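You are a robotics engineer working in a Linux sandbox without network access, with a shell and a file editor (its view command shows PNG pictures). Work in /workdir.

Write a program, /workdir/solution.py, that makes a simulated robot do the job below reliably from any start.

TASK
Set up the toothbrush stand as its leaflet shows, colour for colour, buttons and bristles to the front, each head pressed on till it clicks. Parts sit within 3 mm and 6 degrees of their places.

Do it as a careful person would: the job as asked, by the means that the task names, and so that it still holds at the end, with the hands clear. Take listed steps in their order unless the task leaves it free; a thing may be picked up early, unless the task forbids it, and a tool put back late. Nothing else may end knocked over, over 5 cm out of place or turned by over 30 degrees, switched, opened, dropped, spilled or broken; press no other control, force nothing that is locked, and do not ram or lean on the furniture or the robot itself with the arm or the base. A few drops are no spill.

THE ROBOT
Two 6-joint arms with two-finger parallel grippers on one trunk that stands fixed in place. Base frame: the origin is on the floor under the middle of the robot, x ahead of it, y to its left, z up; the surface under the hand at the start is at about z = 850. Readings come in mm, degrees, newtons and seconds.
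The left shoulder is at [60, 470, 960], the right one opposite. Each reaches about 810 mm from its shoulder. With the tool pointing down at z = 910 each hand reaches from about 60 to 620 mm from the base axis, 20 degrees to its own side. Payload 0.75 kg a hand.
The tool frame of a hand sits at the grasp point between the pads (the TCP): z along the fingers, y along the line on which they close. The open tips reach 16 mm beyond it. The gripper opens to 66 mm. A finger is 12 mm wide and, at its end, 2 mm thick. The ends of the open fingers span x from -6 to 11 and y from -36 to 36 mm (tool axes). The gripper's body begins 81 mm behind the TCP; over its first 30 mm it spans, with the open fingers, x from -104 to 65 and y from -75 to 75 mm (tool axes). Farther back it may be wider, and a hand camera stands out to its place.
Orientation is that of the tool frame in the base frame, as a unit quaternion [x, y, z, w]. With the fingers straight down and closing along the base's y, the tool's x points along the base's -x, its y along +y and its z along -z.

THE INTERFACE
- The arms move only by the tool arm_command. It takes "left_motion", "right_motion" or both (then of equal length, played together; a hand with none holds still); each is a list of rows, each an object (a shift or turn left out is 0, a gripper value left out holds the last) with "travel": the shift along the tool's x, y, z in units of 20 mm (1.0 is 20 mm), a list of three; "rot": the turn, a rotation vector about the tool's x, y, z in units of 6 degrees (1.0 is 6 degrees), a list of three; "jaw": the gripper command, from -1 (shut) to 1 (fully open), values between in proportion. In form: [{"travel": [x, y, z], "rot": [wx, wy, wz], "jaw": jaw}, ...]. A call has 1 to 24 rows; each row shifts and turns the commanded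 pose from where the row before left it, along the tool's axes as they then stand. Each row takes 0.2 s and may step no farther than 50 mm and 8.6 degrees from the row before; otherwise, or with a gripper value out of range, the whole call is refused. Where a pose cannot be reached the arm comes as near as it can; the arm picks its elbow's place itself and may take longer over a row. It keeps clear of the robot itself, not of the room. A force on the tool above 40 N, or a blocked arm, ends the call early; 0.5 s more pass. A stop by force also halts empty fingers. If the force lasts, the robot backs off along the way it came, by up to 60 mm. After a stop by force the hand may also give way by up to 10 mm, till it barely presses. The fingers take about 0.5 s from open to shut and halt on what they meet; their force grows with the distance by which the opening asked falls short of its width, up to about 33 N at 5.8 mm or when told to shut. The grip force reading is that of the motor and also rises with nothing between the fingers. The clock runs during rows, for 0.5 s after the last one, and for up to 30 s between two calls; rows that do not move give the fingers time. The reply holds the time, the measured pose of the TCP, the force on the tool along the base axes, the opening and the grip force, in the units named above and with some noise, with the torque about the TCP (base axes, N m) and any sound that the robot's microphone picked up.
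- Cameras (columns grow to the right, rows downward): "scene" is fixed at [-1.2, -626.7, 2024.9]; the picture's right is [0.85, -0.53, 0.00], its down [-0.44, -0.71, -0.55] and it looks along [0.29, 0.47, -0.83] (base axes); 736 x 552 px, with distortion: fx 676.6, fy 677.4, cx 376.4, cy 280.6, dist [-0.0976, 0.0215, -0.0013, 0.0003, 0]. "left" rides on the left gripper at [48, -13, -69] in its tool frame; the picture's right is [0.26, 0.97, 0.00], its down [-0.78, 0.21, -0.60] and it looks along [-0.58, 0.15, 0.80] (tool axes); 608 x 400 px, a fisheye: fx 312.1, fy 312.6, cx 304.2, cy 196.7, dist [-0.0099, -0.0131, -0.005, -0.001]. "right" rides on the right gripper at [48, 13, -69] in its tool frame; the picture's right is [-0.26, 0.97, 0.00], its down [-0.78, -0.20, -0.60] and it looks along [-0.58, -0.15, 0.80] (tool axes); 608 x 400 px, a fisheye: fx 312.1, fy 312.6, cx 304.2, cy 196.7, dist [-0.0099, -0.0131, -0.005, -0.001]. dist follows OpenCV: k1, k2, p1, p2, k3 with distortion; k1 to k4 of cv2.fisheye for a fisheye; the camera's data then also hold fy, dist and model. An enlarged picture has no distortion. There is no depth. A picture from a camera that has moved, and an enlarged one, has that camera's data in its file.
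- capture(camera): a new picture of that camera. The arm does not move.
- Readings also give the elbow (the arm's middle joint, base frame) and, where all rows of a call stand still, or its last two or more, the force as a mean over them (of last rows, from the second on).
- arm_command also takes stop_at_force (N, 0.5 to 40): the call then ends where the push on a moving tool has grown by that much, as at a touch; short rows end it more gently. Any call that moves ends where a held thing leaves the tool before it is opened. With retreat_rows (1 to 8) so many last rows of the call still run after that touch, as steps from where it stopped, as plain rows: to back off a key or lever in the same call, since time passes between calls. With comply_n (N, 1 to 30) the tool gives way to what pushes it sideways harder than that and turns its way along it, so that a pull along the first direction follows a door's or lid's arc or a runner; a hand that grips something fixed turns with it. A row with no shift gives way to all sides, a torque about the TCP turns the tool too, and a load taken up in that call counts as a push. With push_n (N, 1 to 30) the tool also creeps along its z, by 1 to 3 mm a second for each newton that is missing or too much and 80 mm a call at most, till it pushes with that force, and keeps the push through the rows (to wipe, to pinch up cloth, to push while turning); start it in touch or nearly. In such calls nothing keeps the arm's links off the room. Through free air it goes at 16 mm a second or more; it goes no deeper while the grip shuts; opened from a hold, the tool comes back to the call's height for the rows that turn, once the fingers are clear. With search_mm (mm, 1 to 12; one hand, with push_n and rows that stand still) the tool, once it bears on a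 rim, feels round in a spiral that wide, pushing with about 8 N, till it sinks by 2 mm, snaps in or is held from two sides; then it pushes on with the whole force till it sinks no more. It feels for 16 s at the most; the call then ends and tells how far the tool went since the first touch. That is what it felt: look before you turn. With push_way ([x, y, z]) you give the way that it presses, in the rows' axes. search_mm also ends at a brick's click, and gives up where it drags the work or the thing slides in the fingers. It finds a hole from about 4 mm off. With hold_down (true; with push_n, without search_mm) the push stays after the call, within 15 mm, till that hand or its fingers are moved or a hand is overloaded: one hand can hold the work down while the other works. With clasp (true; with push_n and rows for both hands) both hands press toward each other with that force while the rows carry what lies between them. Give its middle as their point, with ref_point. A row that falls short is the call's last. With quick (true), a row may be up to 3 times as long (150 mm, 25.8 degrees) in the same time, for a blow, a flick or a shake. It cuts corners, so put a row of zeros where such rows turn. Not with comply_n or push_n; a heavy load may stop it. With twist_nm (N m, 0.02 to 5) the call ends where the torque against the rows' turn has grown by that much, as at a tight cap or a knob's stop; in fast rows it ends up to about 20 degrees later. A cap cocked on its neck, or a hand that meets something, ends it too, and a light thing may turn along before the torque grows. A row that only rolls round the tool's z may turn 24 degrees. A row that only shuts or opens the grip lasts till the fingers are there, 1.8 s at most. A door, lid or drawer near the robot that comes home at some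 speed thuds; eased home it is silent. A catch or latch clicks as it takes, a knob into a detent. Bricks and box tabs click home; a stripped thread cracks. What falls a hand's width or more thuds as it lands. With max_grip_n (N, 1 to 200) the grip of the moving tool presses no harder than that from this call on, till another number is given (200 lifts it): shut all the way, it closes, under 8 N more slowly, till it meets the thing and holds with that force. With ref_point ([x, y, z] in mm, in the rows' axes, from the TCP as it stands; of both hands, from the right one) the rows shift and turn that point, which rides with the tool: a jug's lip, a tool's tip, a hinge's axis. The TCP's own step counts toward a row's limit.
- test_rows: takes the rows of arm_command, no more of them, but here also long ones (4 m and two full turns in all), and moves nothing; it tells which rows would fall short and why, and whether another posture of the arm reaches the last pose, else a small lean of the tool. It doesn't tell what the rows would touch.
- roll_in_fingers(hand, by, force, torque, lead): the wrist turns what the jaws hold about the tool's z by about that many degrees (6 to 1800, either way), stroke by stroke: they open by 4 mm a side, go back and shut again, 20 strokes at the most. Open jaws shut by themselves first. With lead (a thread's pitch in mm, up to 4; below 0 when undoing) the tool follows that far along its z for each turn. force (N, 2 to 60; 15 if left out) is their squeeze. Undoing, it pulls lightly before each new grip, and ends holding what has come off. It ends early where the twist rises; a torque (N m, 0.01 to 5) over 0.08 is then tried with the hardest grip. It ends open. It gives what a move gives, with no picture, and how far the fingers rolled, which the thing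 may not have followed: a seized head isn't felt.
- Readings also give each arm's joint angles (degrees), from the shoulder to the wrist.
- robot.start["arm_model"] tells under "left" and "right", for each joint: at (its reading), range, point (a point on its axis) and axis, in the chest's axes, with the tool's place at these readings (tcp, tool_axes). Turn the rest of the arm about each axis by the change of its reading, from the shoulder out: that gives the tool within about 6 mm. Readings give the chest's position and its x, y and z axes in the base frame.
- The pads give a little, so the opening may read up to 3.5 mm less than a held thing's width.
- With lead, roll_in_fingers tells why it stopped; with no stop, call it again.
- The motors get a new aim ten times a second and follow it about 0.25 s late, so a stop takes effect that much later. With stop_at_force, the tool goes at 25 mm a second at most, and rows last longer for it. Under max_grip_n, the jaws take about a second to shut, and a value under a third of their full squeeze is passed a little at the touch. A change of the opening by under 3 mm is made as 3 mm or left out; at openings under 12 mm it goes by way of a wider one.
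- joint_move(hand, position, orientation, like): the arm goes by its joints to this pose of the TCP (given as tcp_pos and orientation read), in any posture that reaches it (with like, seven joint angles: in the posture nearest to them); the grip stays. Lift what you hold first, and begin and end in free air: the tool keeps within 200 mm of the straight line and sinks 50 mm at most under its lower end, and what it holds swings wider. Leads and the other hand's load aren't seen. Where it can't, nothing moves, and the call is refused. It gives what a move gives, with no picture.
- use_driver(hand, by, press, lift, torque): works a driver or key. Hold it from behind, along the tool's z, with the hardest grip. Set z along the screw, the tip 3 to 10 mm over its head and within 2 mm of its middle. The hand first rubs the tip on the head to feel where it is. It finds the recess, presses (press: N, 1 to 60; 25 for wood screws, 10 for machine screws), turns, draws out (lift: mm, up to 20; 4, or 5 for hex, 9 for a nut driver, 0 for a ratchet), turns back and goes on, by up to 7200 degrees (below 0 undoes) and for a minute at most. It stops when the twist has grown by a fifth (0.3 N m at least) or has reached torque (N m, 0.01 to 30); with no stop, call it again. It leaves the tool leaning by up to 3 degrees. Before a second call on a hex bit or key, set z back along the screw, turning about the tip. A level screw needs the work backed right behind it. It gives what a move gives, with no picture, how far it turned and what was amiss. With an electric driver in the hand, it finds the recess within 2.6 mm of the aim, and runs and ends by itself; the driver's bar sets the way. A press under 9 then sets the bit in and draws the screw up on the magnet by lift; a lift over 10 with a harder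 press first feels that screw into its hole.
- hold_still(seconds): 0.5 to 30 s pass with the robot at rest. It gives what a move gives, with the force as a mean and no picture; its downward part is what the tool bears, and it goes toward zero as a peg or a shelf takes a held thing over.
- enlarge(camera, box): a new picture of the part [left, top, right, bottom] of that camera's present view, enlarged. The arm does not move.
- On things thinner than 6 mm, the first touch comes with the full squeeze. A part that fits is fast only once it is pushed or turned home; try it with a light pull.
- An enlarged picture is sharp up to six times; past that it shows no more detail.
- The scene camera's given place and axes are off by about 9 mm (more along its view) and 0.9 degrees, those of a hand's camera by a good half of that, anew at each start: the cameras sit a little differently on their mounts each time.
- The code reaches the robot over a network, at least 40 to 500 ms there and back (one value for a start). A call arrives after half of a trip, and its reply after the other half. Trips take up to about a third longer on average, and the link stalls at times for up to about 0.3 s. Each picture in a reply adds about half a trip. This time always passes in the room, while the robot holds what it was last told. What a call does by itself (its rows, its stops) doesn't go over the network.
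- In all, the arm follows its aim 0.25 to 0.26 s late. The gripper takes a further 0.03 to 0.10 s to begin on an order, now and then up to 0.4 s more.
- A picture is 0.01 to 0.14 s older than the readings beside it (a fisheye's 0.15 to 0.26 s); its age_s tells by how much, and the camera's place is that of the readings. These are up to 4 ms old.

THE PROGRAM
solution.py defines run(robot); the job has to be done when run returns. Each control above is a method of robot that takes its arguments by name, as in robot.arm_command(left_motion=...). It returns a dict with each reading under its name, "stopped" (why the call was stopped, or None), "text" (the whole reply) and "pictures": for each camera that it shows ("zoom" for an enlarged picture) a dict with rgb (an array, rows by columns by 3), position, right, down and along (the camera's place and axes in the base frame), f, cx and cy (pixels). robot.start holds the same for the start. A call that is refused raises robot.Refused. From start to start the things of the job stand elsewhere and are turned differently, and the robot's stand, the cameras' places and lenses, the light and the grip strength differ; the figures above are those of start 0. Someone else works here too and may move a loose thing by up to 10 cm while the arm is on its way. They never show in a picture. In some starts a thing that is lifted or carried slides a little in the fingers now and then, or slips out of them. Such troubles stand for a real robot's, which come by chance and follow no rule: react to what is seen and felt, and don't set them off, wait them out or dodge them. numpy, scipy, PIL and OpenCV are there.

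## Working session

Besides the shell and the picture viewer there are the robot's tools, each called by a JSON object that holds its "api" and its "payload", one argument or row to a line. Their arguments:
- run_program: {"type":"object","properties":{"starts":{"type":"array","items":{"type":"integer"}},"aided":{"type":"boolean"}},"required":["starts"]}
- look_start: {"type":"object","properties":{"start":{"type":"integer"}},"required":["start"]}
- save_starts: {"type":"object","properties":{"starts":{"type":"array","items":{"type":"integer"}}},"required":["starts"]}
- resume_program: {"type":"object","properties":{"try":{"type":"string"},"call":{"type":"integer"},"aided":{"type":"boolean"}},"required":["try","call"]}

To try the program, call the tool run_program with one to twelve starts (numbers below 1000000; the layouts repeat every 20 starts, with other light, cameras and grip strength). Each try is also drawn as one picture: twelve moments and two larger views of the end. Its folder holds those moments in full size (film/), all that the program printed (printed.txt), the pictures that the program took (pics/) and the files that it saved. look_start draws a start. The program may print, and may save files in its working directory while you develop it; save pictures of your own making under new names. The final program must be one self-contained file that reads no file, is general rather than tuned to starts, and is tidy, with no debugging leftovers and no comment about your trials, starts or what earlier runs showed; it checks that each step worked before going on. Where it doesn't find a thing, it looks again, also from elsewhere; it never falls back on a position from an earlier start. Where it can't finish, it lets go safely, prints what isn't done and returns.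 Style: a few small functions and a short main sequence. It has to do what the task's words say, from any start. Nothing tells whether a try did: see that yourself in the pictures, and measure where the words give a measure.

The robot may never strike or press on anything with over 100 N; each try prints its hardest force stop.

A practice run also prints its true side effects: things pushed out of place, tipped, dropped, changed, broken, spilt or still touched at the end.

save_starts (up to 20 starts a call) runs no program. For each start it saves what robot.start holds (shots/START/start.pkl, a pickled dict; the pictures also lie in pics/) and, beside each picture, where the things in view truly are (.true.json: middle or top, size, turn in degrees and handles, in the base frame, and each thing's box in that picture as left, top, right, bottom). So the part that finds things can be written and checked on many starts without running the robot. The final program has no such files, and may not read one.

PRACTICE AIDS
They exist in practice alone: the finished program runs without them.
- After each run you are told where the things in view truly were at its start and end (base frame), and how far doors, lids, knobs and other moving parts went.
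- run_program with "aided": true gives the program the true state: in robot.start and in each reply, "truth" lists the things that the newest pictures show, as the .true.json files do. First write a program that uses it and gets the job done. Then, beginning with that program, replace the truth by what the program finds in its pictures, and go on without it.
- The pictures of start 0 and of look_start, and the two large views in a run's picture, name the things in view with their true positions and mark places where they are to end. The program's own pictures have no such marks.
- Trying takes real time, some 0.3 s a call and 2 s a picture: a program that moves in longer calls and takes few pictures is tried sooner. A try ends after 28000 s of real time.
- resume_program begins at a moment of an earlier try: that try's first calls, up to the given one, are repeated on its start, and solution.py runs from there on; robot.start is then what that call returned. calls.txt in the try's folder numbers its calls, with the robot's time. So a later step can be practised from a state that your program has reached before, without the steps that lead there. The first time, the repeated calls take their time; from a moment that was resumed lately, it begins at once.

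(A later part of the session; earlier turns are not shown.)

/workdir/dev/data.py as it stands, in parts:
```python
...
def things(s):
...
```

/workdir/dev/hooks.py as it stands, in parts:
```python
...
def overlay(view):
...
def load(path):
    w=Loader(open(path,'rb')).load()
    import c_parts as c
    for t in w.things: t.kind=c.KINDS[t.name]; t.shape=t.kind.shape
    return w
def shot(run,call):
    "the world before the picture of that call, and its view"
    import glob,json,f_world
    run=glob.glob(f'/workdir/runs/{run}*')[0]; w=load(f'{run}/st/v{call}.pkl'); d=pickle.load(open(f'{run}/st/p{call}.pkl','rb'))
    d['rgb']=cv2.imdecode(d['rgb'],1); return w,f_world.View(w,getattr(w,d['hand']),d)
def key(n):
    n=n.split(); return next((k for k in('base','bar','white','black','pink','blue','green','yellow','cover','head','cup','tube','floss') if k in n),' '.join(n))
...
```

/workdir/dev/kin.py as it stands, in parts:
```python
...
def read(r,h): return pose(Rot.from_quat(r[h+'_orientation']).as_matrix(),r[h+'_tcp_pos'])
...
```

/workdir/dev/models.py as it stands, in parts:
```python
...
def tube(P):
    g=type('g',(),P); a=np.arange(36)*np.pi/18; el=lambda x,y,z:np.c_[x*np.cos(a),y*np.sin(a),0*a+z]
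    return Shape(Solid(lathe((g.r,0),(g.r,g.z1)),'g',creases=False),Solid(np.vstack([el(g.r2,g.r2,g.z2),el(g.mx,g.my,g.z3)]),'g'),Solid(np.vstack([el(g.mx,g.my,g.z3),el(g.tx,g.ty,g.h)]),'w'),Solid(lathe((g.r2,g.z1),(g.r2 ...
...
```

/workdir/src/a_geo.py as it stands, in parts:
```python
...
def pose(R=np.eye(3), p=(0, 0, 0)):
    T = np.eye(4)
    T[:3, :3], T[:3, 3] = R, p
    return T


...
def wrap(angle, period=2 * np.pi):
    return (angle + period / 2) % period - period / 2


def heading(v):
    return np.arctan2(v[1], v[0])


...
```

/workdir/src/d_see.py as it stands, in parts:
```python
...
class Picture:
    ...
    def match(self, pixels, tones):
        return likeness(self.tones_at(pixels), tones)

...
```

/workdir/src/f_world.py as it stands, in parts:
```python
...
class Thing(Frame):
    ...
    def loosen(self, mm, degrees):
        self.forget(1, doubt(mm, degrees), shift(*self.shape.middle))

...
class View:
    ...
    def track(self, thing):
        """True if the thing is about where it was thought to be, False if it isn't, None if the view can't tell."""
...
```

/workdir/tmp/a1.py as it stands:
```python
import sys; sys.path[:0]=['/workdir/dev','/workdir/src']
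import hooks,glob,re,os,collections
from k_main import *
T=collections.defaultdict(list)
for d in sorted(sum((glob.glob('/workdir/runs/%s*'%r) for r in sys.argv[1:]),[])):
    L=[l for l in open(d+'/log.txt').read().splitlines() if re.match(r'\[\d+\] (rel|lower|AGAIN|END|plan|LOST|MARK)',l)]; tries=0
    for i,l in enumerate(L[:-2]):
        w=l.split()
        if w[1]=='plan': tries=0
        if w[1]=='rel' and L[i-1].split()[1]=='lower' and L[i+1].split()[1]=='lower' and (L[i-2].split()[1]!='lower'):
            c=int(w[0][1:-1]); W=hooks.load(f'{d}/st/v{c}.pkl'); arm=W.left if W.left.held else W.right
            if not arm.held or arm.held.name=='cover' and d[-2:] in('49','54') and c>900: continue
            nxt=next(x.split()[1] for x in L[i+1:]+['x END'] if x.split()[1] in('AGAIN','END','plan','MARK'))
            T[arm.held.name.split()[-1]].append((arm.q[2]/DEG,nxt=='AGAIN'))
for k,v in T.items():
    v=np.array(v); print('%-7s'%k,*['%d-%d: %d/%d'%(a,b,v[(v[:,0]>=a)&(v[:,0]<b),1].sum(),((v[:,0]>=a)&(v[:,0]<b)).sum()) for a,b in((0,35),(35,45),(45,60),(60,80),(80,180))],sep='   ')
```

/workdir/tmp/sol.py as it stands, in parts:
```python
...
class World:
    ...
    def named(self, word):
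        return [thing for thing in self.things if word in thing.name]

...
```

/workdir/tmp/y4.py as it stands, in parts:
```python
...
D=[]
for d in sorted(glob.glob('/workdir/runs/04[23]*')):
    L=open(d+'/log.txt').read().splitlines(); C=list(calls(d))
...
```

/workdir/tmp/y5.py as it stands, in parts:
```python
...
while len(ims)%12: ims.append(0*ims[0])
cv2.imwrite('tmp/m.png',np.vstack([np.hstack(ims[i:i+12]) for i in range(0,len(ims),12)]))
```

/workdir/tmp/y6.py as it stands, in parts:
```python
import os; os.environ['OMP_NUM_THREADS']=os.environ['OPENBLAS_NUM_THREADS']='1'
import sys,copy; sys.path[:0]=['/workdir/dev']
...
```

View /workdir/runs/043_start51/film.png

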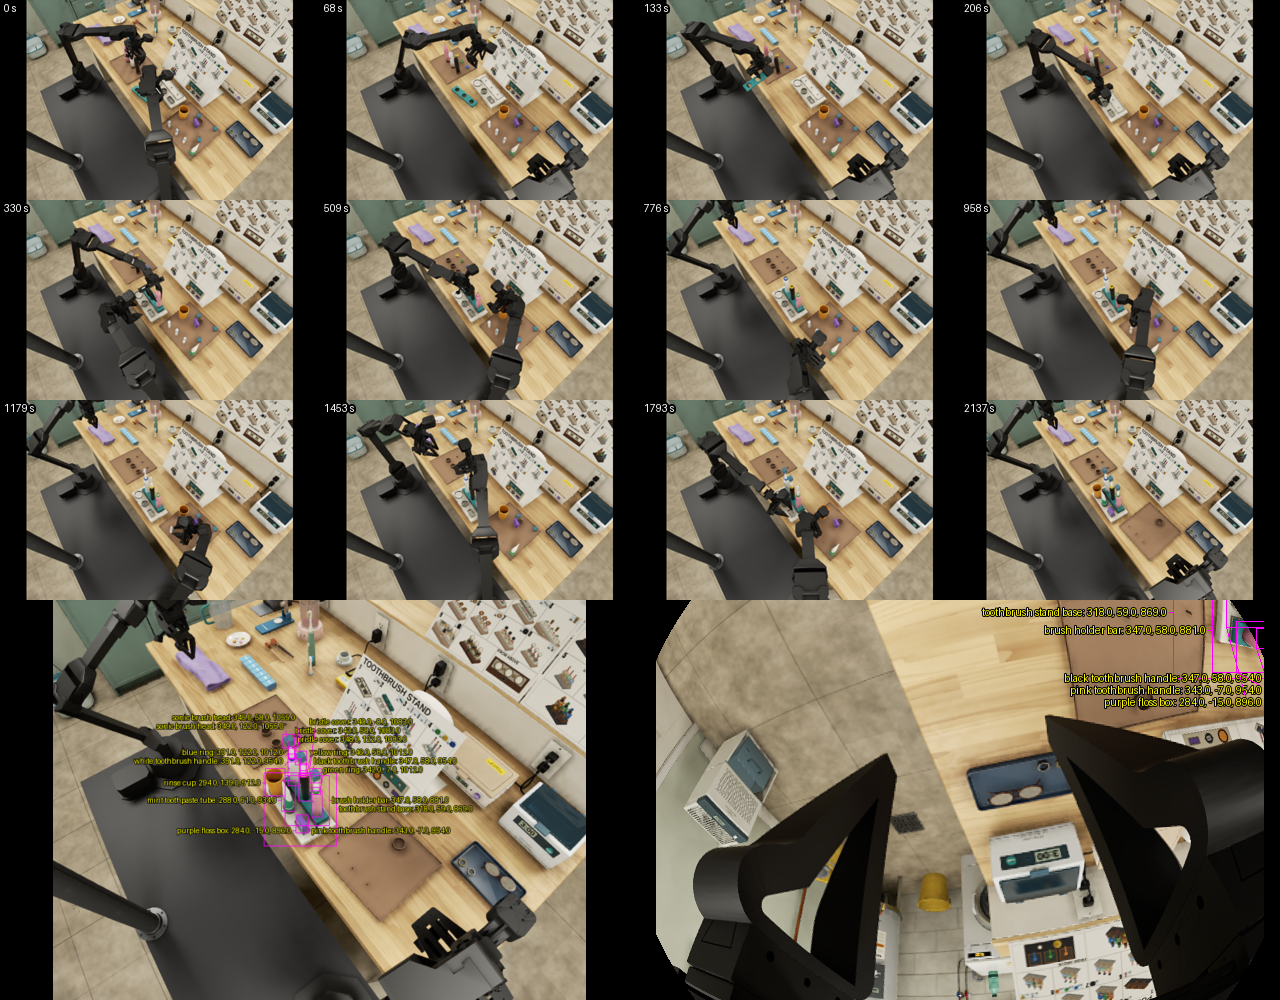

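```bash
cd /workdir; cat > tmp/y8.py <<'E'
import sys,glob,pickle,re,numpy as np
sys.path[:0]=['/workdir/dev']
from hooks import key
def calls(d):
    f=open(d+'/log.pkl','rb')
    while 1:
        try: yield pickle.load(f)
        except EOFError: return
w=lambda a:(a+90)%180-90
for r in sys.argv[1:]:
  for d in sorted(glob.glob(f'/workdir/runs/{r}*')):
    L=open(d+'/log.txt').read().splitlines(); N=lambda l:int(re.match(r'\[(\d+)',l)[1]) if l.startswith('[') else -1
    st=[l for l in L if 'plan tube' in l]; en=[N(l) for l in L if 'END tube' in l]
    if not en: continue
    C=list(calls(d)); print('==',d[-12:],st[-1]); a,b=N(st[-1]),en[-1]
    T={}
    for i,(n,kw,rep) in enumerate(C):
        t=rep.get('truth')
        if t and n in('capture','enlarge'): T[i+1]=[x for x in (t['things'] if isinstance(t,dict) else t) if 'centre' in x]
    by=[x['yaw'] for c in T if c<=b for x in T[c] if key(x['name'])=='base'][-1]; out=[]
    for l in L:
        c=N(l)
        if not a<=c<=b: continue
        if '] grip' in l: out.append('GRIP'+l.split()[2])
        if '] rel' in l:
            h=[x for k in(c-1,c) for x in T.get(k,[]) if key(x['name'])=='tube']
            v=l.split('[')[2].strip(']').split()
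            out.append(f"z{float(v[2]):.0f}:"+(f"{w(h[0]['yaw']-by):.0f}" if h else '?')+f"/{float(v[5]):.1f}")
        if 'END' in l: out.append('END')
        if '] turn' in l and abs(float(l.split()[3]))>5: out.append('turn'+l.split()[3])
    print('   ',' '.join(out))
E
python tmp/y8.py 042 043; cat tmp/q1.py | head -40
```

```text
== /042_start21 [874] plan tube right 0.9 (((0, 29, 50, 120), (1, 29, 50, 120)), 0)
    GRIP29.0 z24:1/0.9 z1:1/0.1 z-0:1/-1.3 z0:1/4.6 END GRIP28.7 z1:1/0.2 z0:1/0.1 z0:1/3.0 END
== /042_start23 [1190] plan tube right 4.4 (((0, 29, 60, 80), (1, 29, 60, 80)), 0)
    GRIP29.0 z24:1/-0.5 z1:1/-3.5 z0:1/-0.3 z1:1/-0.4 END
== /042_start25 [923] plan tube right 2.6 (((0, 29, 60, 90), (1, 29, 60, 90)), 0)
    GRIP28.8 z23:2/-2.6 z1:3/-2.5 z0:3/-1.3 z0:2/2.0 END
== /042_start28 [965] plan tube right 2.9 (((0, 29, 60, 90), (1, 29, 60, 90)), 0)
    GRIP28.4 z26:4/-0.5 z1:1/2.2 z-1:1/-4.5 z-0:5/5.0 z-0:0/-4.9 z0:5/4.7 END GRIP28.4 z1:4/2.9 z0:1/0.7 z0:1/1.7 END
== /042_start33 [866] plan tube right 0.8 (((0, 29, 50, 110), (1, 29, 50, 110)), 0)
    GRIP28.9 z23:0/0.4 z2:0/0.3 z1:0/-0.3 z0:0/3.1 END
== /042_start38 [876] plan tube right 6.0 (((0, 29, 60, 140), (1, 29, 60, 140)), 0)
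    GRIP29.0 z22:3/0.9 z2:3/-0.3 z0:3/0.6 z0:3/3.6 END GRIP28.0 z1:3/-1.1 z1:4/1.6 z0:4/4.6 END GRIP28.2 z1:4/0.2 z0:4/1.8 z1:2/0.8 z0:3/3.2 END
== /043_start40 [1001] plan tube right 3.3 (((0, 29, 55, 130), (1, 29, 55, 130)), 0)
    GRIP28.1 z24:2/-1.4 z2:2/0.1 z1:2/-2.9 turn8.0 z0:5/1.5 turn80.0 turn-80.0 z0:5/5.6 END GRIP28.1 z2:4/-0.5 z1:5/-1.6 turn8.0 z1:1/-3.8 z1:5/-0.6 z0:5/6.0 END GRIP28.1 z1:4/0.3 z1:4/-1.6 turn-20.0 z1:21/13.8 z1:7/0.1 turn8.0 z0:6/6.8 END
== /043_start46 [1098] plan tube right 5.4 (((0, 29, 60, 80), (1, 29, 60, 80)), 0)
    GRIP29.7 z21:2/-0.0 z1:2/0.6 z1:2/0.5 z1:2/1.4 END
== /043_start50 [1224] plan tube right 2.9 (((0, 29, 60, 110), (1, 29, 60, 110)), 0)
    GRIP28.4 z22:3/0.8 z1:2/1.2 z1:2/-0.2 turn-12.0 turn8.0 z0:0/2.3 END
== /043_start51 [1143] plan tube right 0.8 (((0, 29, 50, 290), (1, 29, 50, 110)), 180)
    GRIP28.4 z22:-1/-0.2 z1:0/-1.1 z-0:0/1.0 turn-40.0 z0:0/2.9 END
== /043_start52 [1108] plan tube right 3.1 (((0, 29, 40, 120), (1, 29, 40, 120)), 0)
    GRIP29.1 z23:10/-0.3 z1:10/0.8 z2:10/-3.1 z1:10/-0.0 z0:10/11.5 END GRIP28.7 z1:10/10.0 z1:0/-5.4 z1:5/-1.0 z0:6/8.4 END GRIP28.9 z1:5/5.5 z1:1/-4.7 z1:5/-0.2 turn-48.0 z0:5/7.8 END
== /043_start55 [905] plan tube right 0.8 (((0, 29, 50, 110), (1, 29, 50, 110)), 0)
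    GRIP28.6 z22:-2/-0.3 z2:-2/-0.5 z1:-2/-0.3 turn-40.0 z0:-2/1.0 END
import sys; sys.path[:0]=['/workdir/dev','/workdir/src']
import hooks,glob,pickle,os
from k_main import *
def squashed(shape,M):
    return Shape(*[Solid(s.points@M,s.colour,[h.points@M for h in s.holes],creases=s.sharp.any()) for s in shape.solids])
word=sys.argv[1]; grid=[(sy,sx) for sy in (1,.96,.92,.88,.84) for sx in (1,1.04,1.08)]; R=[]
for d in sorted(glob.glob('/workdir/runs/043*')):
    L=open(d+'/log.txt').read().splitlines(); st=[l for l in L if 'plan '+word in l]
    if not st: continue
    c0=int(st[0][1:].split(']')[0]); n=0; res=[]
    for c in range(c0+10,c0+50):
        if not os.path.exists(f'{d}/st/v{c}.pkl') or n>=6: continue
        w,v=hooks.shot(os.path.basename(d),c); t=w.named(word)[0]; arm=next((a for a in (w.left,w.right) if a.held is t),None)
        if not arm: continue
        n+=1; t.slip(.4); y=t.local[1,:3]*(1,1,0); y/=norm(y); x=np.cross(y,UP); row=[]
        for sy,sx in grid:
            t.shape=squashed(t.kind.shape,sy*np.outer(y,y)+sx*np.outer(x,x)+np.outer(UP,UP)); f,_=v.fit(t); row.append((f.edges,np.trace(f.information[:3,:3]) if f.length else 0))
        row=np.array(row); res.append(row[:,1]/max(row[:,1].max(),1e-9)*row[:,0]); hooks.LOG.clear(); width=arm.width
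    print(os.path.basename(d),width,grid[np.mean(res,0).argmax()]); R+=res
np.set_printoptions(precision=2); print(np.mean(R,0).reshape(5,3))
```

```bash
cd /workdir; cat > tmp/y9.py <<'E'
import os; os.environ['OMP_NUM_THREADS']=os.environ['OPENBLAS_NUM_THREADS']='1'
import sys,glob,pickle,re,numpy as np
sys.path[:0]=['/workdir/dev']
from hooks import *
import hooks,k_main
def calls(d):
    f=open(d+'/log.pkl','rb')
    while 1:
        try: yield pickle.load(f)
        except EOFError: return
word=sys.argv[1]; D=[]
for d in sorted(glob.glob('/workdir/runs/04[23]*')):
    L=open(d+'/log.txt').read().splitlines(); C=list(calls(d)); N=lambda l:int(re.match(r'\[(\d+)',l)[1])
    T={}
    for i,(n,kw,rep) in enumerate(C):
        t=rep.get('truth')
        if t and n in('capture','enlarge'): T[i+1]=[x for x in (t['things'] if isinstance(t,dict) else t) if 'centre' in x]
    for l in L:
        if f'] plan {word}' not in l: continue
        a=N(l)-6; b=min([N(m) for m in L if 'MARK '+word in m and N(m)>a]+[len(C)])
        for c in range(a,b+1):
            if c not in T or not os.path.exists(f'{d}/st/v{c}.pkl'): continue
            tr=[x for x in T[c] if key(x['name'])==key(word)]
            if not tr: continue
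            by=[x['yaw'] for k in T if k<=c for x in T[k] if key(x['name'])=='base'][-1]
            w=load(f'{d}/st/v{c}.pkl'); h=w.named(word)[0]
            D.append(dict(run=d.split('/')[-1],call=c,held=h in(w.left.held,w.right.held),placed=h.placed,zoom=C[c-1][0]=='enlarge',cam=C[c-1][1]['camera'],idx=w.things.index(h),true=wrap(tr[0]['yaw']-by,360)))
pickle.dump(D,open(f'tmp/{word.split()[0]}.pkl','wb')); print(len(D),sum(d['held'] for d in D))
E
python tmp/y9.py tube; cat > tmp/y10.py <<'E'
import os; os.environ['OMP_NUM_THREADS']=os.environ['OPENBLAS_NUM_THREADS']='1'
import sys; sys.path[:0]=['/workdir/dev']
from hooks import *
import k_main
D=[d for d in pickle.load(open('tmp/tube.pkl','rb')) if d['zoom'] and d['run'][-2:] in('52','55')]
free=[d for d in D if not d['held']]; held=[d for d in D if d['held']]
ims=[]
for d in free[:4]+free[-3:]+held[4:6]+held[-2:]:
    w,v=shot(d['run'],d['call']); h=w.things[d['idx']]; h.loosen(.3,(.5,.5,3)); v.track(h)
    im=cv2.resize(overlay(v),(480,480),interpolation=cv2.INTER_AREA)
    cv2.putText(im,f"{d['call']} {wrap(d['true']-heading((inv(w.base.pose)@h.pose)[:,0])/DEG,180):.1f} {'H' if d['held'] else ''}",(2,18),0,.7,(0,0,255),2); ims.append(im)
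while len(ims)%4: ims.append(0*ims[0])
cv2.imwrite('tmp/m.png',np.vstack([np.hstack(ims[i:i+4]) for i in range(0,len(ims),4)]))
E
python tmp/y10.py
```

```text
299 162
```

View /workdir/tmp/m.png

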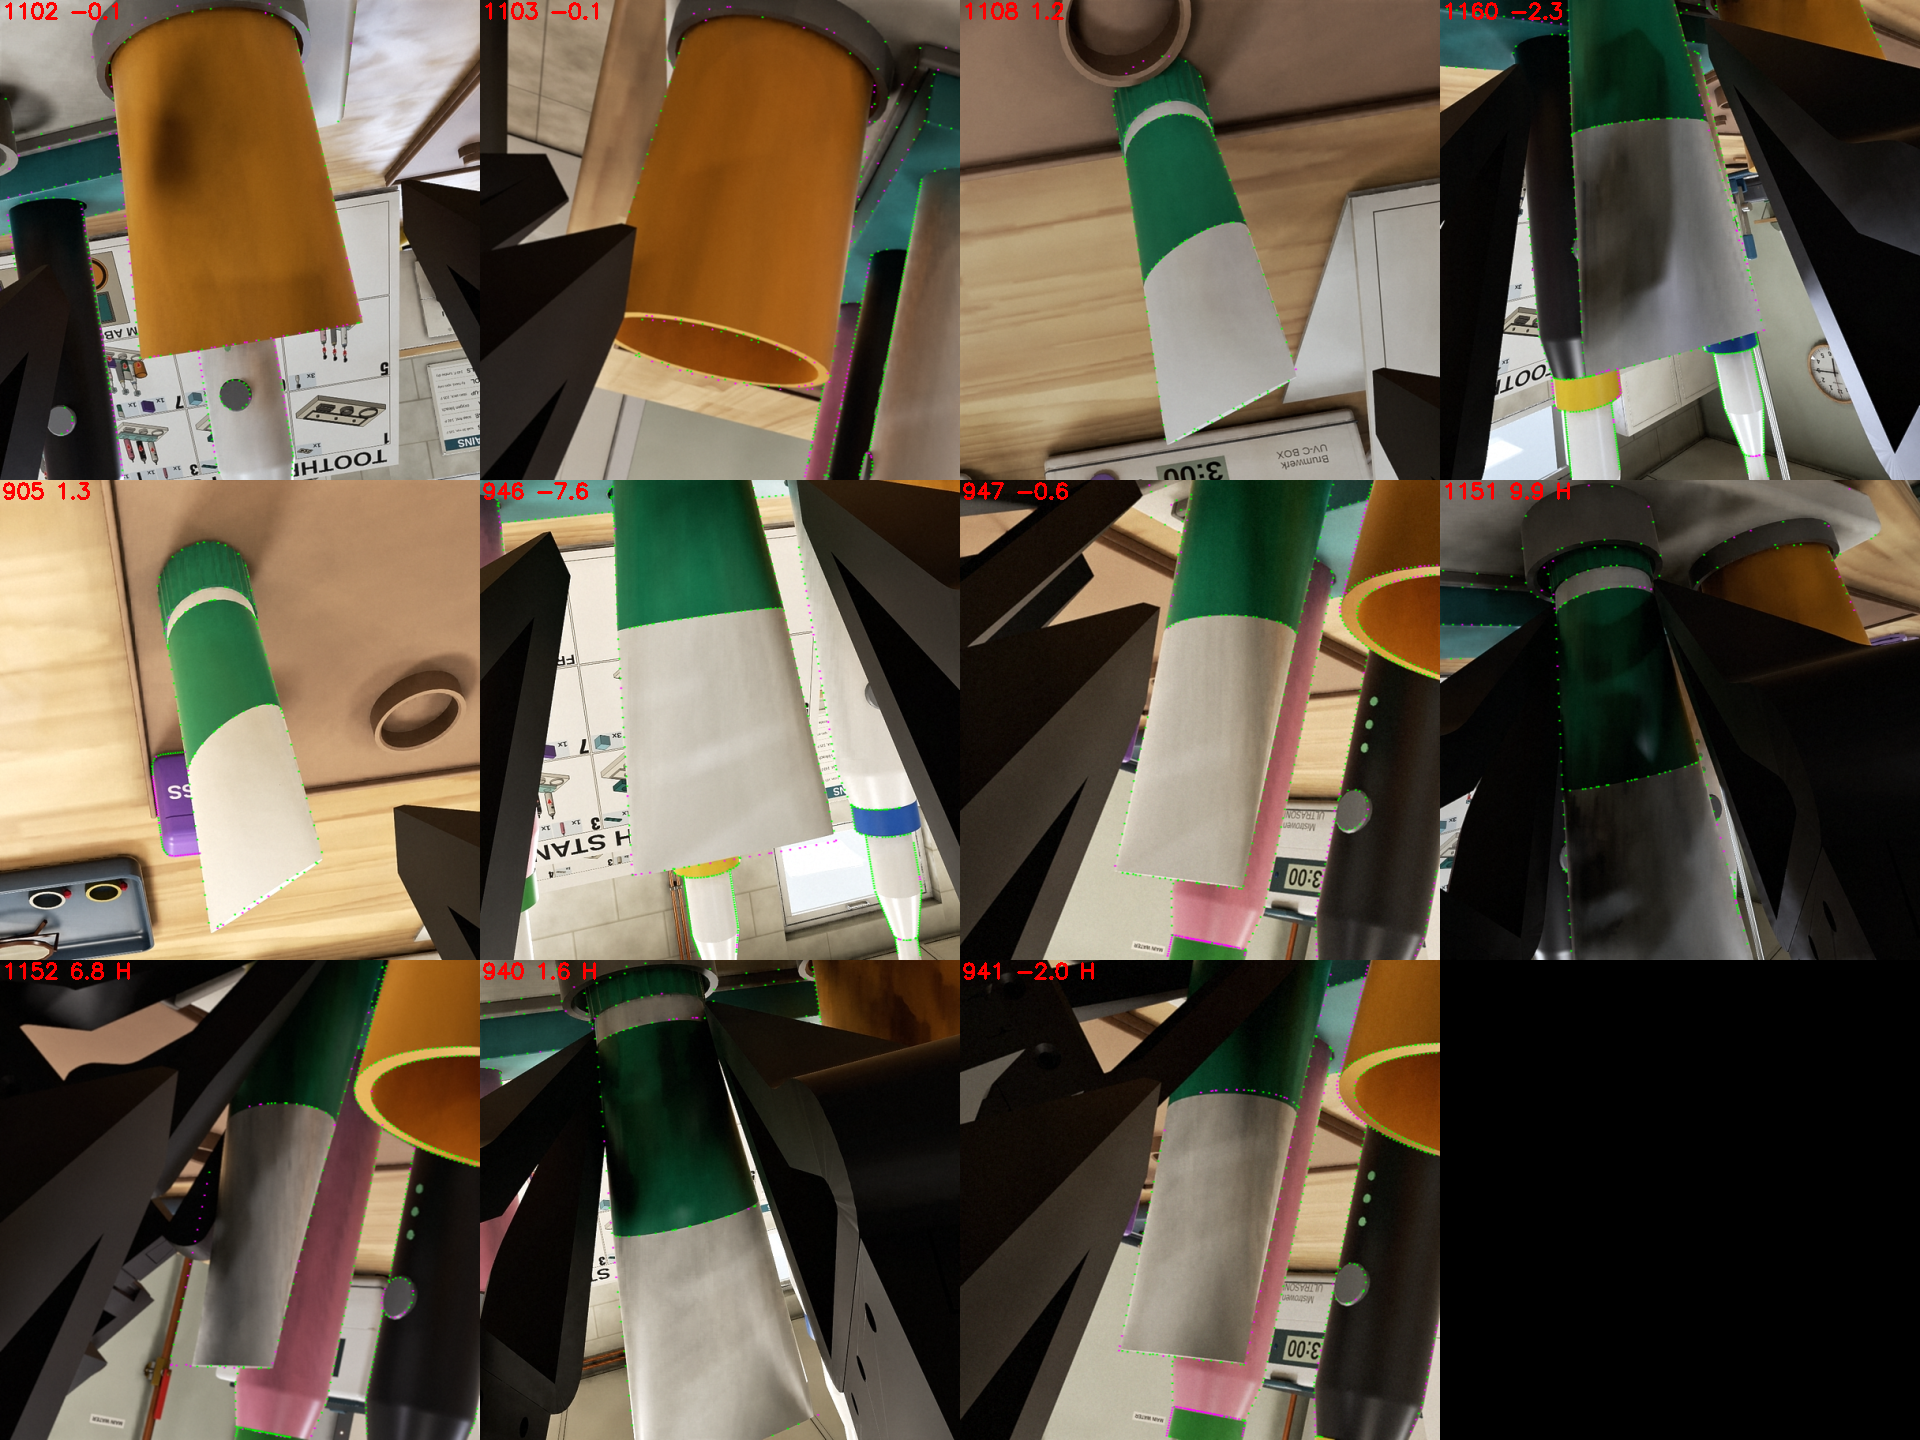

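```bash
cd /workdir; cat > tmp/y11.py <<'E'
import os; os.environ['OMP_NUM_THREADS']=os.environ['OPENBLAS_NUM_THREADS']='1'
import sys; sys.path[:0]=['/workdir/dev']
from hooks import *
import k_main
D=pickle.load(open('tmp/tube.pkl','rb')); last=None
for d in D:
    if d['run']!=last: print('\n'+d['run'][-9:],end=' '); last=d['run']; n=0
    n+=1
    if n>17: continue
    w=load(f"runs/{d['run']}/st/v{d['call']}.pkl"); h=w.things[d['idx']]
    e=wrap(d['true']-heading((inv(w.base.pose)@h.pose)[:,0])/DEG,180)
    print(f"{e:.0f} [{d['cam'][0]}{'z' if d['zoom'] else ''}{'H' if d['held'] else ''}]",end=' ')
E
python tmp/y11.py
```

```text
2_start21 1 [r] 2 [rz] 2 [r] 2 [r] 2 [rH] 1 [rH] 0 [lH] 0 [rzH] 0 [lzH] -0 [rzH] -1 [lzH] 1 [rzH] 9 [lzH] 3 [r] -3 [rz] -4 [lz] -4 [r] 
2_start23 -0 [lz] -0 [r] -1 [rz] -0 [r] 0 [r] -0 [rH] -1 [rH] -0 [lH] 1 [rzH] -0 [lzH] 1 [rzH] 0 [lzH] 4 [rzH] -0 [lzH] 1 [r] -0 [rz] 1 [lz] 
2_start25 1 [lz] 1 [r] -2 [rz] -1 [r] -1 [r] -0 [rH] 1 [rH] 1 [lH] 3 [rzH] 2 [lzH] 5 [rzH] 6 [lzH] 6 [rzH] 1 [lzH] 3 [r] 0 [rz] -0 [lz] 
2_start28 1 [lz] 1 [r] 0 [rz] 0 [r] 0 [r] 1 [rH] 1 [rH] 1 [lH] 4 [rzH] 4 [lzH] 1 [rzH] -1 [lzH] -1 [rzH] -1 [lzH] 5 [rzH] 1 [lzH] -0 [rzH] 
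2_start33 1 [lz] 1 [r] 1 [rz] 1 [r] 1 [r] 1 [rH] 1 [rH] 0 [lH] -0 [rzH] -0 [lzH] -0 [rzH] -0 [lzH] -0 [rzH] -0 [lzH] 0 [r] -3 [rz] -5 [lz] 
2_start38 1 [lz] 1 [r] 0 [rz] 0 [r] 0 [r] 2 [rH] 6 [rH] 6 [lH] 2 [rzH] 2 [lzH] 2 [rzH] 3 [lzH] 3 [rzH] 4 [lzH] 2 [r] 0 [rz] -1 [lz] 
3_start40 1 [lz] 1 [r] -1 [rz] -0 [r] -0 [r] -1 [rH] 4 [rH] 4 [lH] 2 [rzH] 4 [lzH] 3 [rzH] 5 [lzH] 2 [rzH] 6 [lzH] 6 [rzH] 8 [lzH] 4 [r] 
3_start46 -1 [lz] -1 [r] -0 [rz] 0 [r] 0 [r] 0 [rH] 2 [rH] 2 [lH] 2 [rzH] 2 [lzH] 2 [rzH] 2 [lzH] 1 [rzH] 2 [lzH] 1 [r] 1 [rz] 1 [lz] 
3_start50 -1 [rz] -1 [lz] -1 [r] -0 [rz] -1 [r] -1 [r] 1 [rH] 2 [rH] 2 [lH] 3 [rzH] 2 [lzH] 2 [rzH] 2 [lzH] 1 [rzH] 2 [lzH] -1 [r] -3 [rz] 
3_start51 -0 [rz] -0 [lz] -0 [r] -0 [rz] -0 [r] -0 [r] -0 [rH] 2 [rH] 3 [lH] -1 [rzH] 0 [lzH] 0 [rzH] -0 [lzH] 1 [rzH] 2 [lzH] -1 [r] -3 [rz] 
3_start52 -0 [rz] -0 [lz] -0 [r] 1 [rz] 1 [r] 0 [r] 0 [rH] 5 [rH] 6 [lH] 11 [rzH] 10 [lzH] 11 [rzH] 10 [lzH] 9 [rzH] 11 [lzH] 11 [rzH] 9 [lzH] 
3_start55 0 [r] 1 [rz] 1 [r] 1 [r] 1 [rH] -1 [rH] -2 [lH] -2 [rzH] -2 [lzH] -2 [rzH] -1 [lzH] -1 [rzH] 1 [lzH] -2 [r] -4 [rz] -6 [lz] 
```

```bash
cd /workdir; cat > tmp/y12.py <<'E'
import os; os.environ['OMP_NUM_THREADS']=os.environ['OPENBLAS_NUM_THREADS']='1'
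import sys; sys.path[:0]=['/workdir/dev']
from hooks import *
import k_main
D=pickle.load(open('tmp/tube.pkl','rb')); last=None
for d in D:
    if d['run']!=last: print('\n'+d['run'][-9:],end=' '); last=d['run']; ref=None
    w=load(f"runs/{d['run']}/st/v{d['call']}.pkl"); h=w.things[d['idx']]
    if not d['held']:
        if ref is not None: print('|',end=' ')
        ref=None; continue
    if ref is None: ref=h.local
    e=wrap(d['true']-heading((inv(w.base.pose)@h.parent.pose@ref)[:,0])/DEG,180)
    print(f"{e:.0f}",end=' ')
E
python tmp/y12.py
```

```text
2_start21 2 2 2 1 1 1 1 1 1 | -3 -4 -3 -3 | 
2_start23 -0 -0 -0 -0 -0 -0 0 0 1 | 
2_start25 -0 -1 -2 -1 -1 -1 -1 -1 -1 | 
2_start28 1 -0 -0 1 1 -3 -3 -3 -3 -3 -3 -3 -3 | -1 -0 -0 -0 | 
2_start33 1 1 1 1 1 1 1 1 1 | 
2_start38 2 2 2 2 2 2 2 2 2 | -1 -1 -1 -1 | -1 0 -1 -0 -1 -1 | 
3_start40 -1 -1 -1 -1 -1 -1 -1 -1 -1 -0 -0 | -2 -2 -1 -1 -2 -2 -1 -1 | -2 -2 -2 -2 -2 -2 -2 -2 | 
3_start46 0 1 1 1 2 1 1 1 2 | 
3_start50 1 -1 -1 0 0 -0 -0 -0 -0 | 
3_start51 -0 -1 -1 -1 0 0 -0 0 0 | 
3_start52 0 1 1 0 0 1 1 1 1 -2 -2 | -2 -2 -2 -2 -2 -2 | -4 -4 -3 -2 -3 -3 | 
3_start55 1 1 0 0 0 0 0 0 0 | 
```

```bash
cd /workdir; cat > tmp/y13.py <<'E'
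import os; os.environ['OMP_NUM_THREADS']=os.environ['OPENBLAS_NUM_THREADS']='1'
import sys,glob; sys.path[:0]=['/workdir/dev']
from hooks import *
import k_main
for d in sorted(glob.glob('runs/043*')):
    fs=sorted(glob.glob(d+'/st/[0-9]*.pkl'),key=lambda f:int(f.split('/')[-1][:-4])); B=np.array([[a.bias/DEG for a in(w.left,w.right)] for w in map(load,fs)])
    print(d[-7:],'L',np.abs(B[:,0]).max(0),'R',np.abs(B[:,1]).max(0),'mean',B[:,0].mean(0),B[:,1].mean(0))
E
python tmp/y13.py; grep -h "rest" runs/04[0-3]*/log.txt | head; python tmp/a1.py 042 043 2>&1 | tail -30
```

```text
start40 L [0.3 0.4 0.7 0.5 0.5 0.6] R [0.6 0.7 1.  0.7 0.6 0.8] mean [ 0.1 -0.1  0.  -0.1  0.1  0.1] [-0.2 -0.2  0.4  0.1 -0.2 -0. ]
start46 L [0.3 0.9 1.1 0.3 0.4 0.4] R [0.3 1.  0.7 0.7 0.8 0.6] mean [-0.1 -0.3  0.5  0.1 -0.  -0.1] [-0.2 -0.4 -0.1  0.2  0.4 -0. ]
start49 L [0.1 0.3 0.4 0.3 0.4 0.4] R [0.3 0.3 0.8 0.1 0.5 0.2] mean [-0.  -0.  -0.1 -0.1 -0.1 -0.1] [-0.  -0.1 -0.1  0.   0.1  0.1]
start50 L [0.5 1.2 1.5 0.4 0.8 0.6] R [0.3 1.2 1.2 0.5 0.6 0.4] mean [-0.1 -0.5  0.5 -0.1  0.  -0.1] [-0.1  0.4 -0.4 -0.   0.1 -0.1]
start51 L [0.6 0.5 1.  0.6 0.7 0.8] R [0.2 0.7 0.9 0.6 0.6 0.7] mean [-0.2  0.1 -0.4 -0.1  0.2  0. ] [-0.1 -0.3  0.1  0.2 -0.  -0. ]
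start52 L [0.2 0.4 0.7 0.3 0.6 0.4] R [0.8 1.3 0.8 2.7 1.7 2.3] mean [ 0.  -0.1  0.4  0.1 -0.3 -0.1] [-0.3  0.1  0.1  0.6 -0.1 -0.4]
start54 L [0.5 0.7 1.2 0.3 0.7 0.6] R [0.6 0.7 0.7 0.5 0.7 0.9] mean [ 0.3  0.1 -0.2 -0.1  0.2  0.3] [-0.3 -0.1  0.3  0.1 -0.2 -0.2]
start55 L [0.3 0.4 1.  0.4 0.7 0.5] R [0.7 0.7 0.8 0.5 0.4 1.4] mean [-0.1  0.2 -0.5  0.   0.3  0. ] [-0.1 -0.2  0.2  0.  -0.1 -0.1]
[58] rest [ 0.6 -0.8  0.5]
[75] rest [ 0.6 -0.8 -0.1]
[59] rest [-0.8 -0.   0.4]
[63] rest [-0.2  0.6 -0.4]
[83] rest [-0.4  0.3 -0.1]
[103] rest [-0.2  0.3  0.1]
[58] rest [ 0.7 -0.5  0.4]
[78] rest [-0.6  0.3  0.9]
[53] rest [-0.3  0.3  0.2]
[73] rest [ 0.  -0.3  0.1]
bar       0-35: 0/0   35-45: 0/0   45-60: 0/2   60-80: 0/5   80-180: 0/10
handle    0-35: 0/0   35-45: 1/3   45-60: 8/21   60-80: 5/24   80-180: 0/8
ring      0-35: 0/0   35-45: 0/1   45-60: 0/16   60-80: 0/17   80-180: 0/9
head      0-35: 0/0   35-45: 0/1   45-60: 0/20   60-80: 1/13   80-180: 3/15
cover     0-35: 8/12   35-45: 5/13   45-60: 3/18   60-80: 0/9   80-180: 2/4
cup       0-35: 0/0   35-45: 0/0   45-60: 0/4   60-80: 0/7   80-180: 0/1
tube      0-35: 0/0   35-45: 0/0   45-60: 0/0   60-80: 0/0   80-180: 0/12
floss     0-35: 0/0   35-45: 0/0   45-60: 0/0   60-80: 0/0   80-180: 7/19
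```

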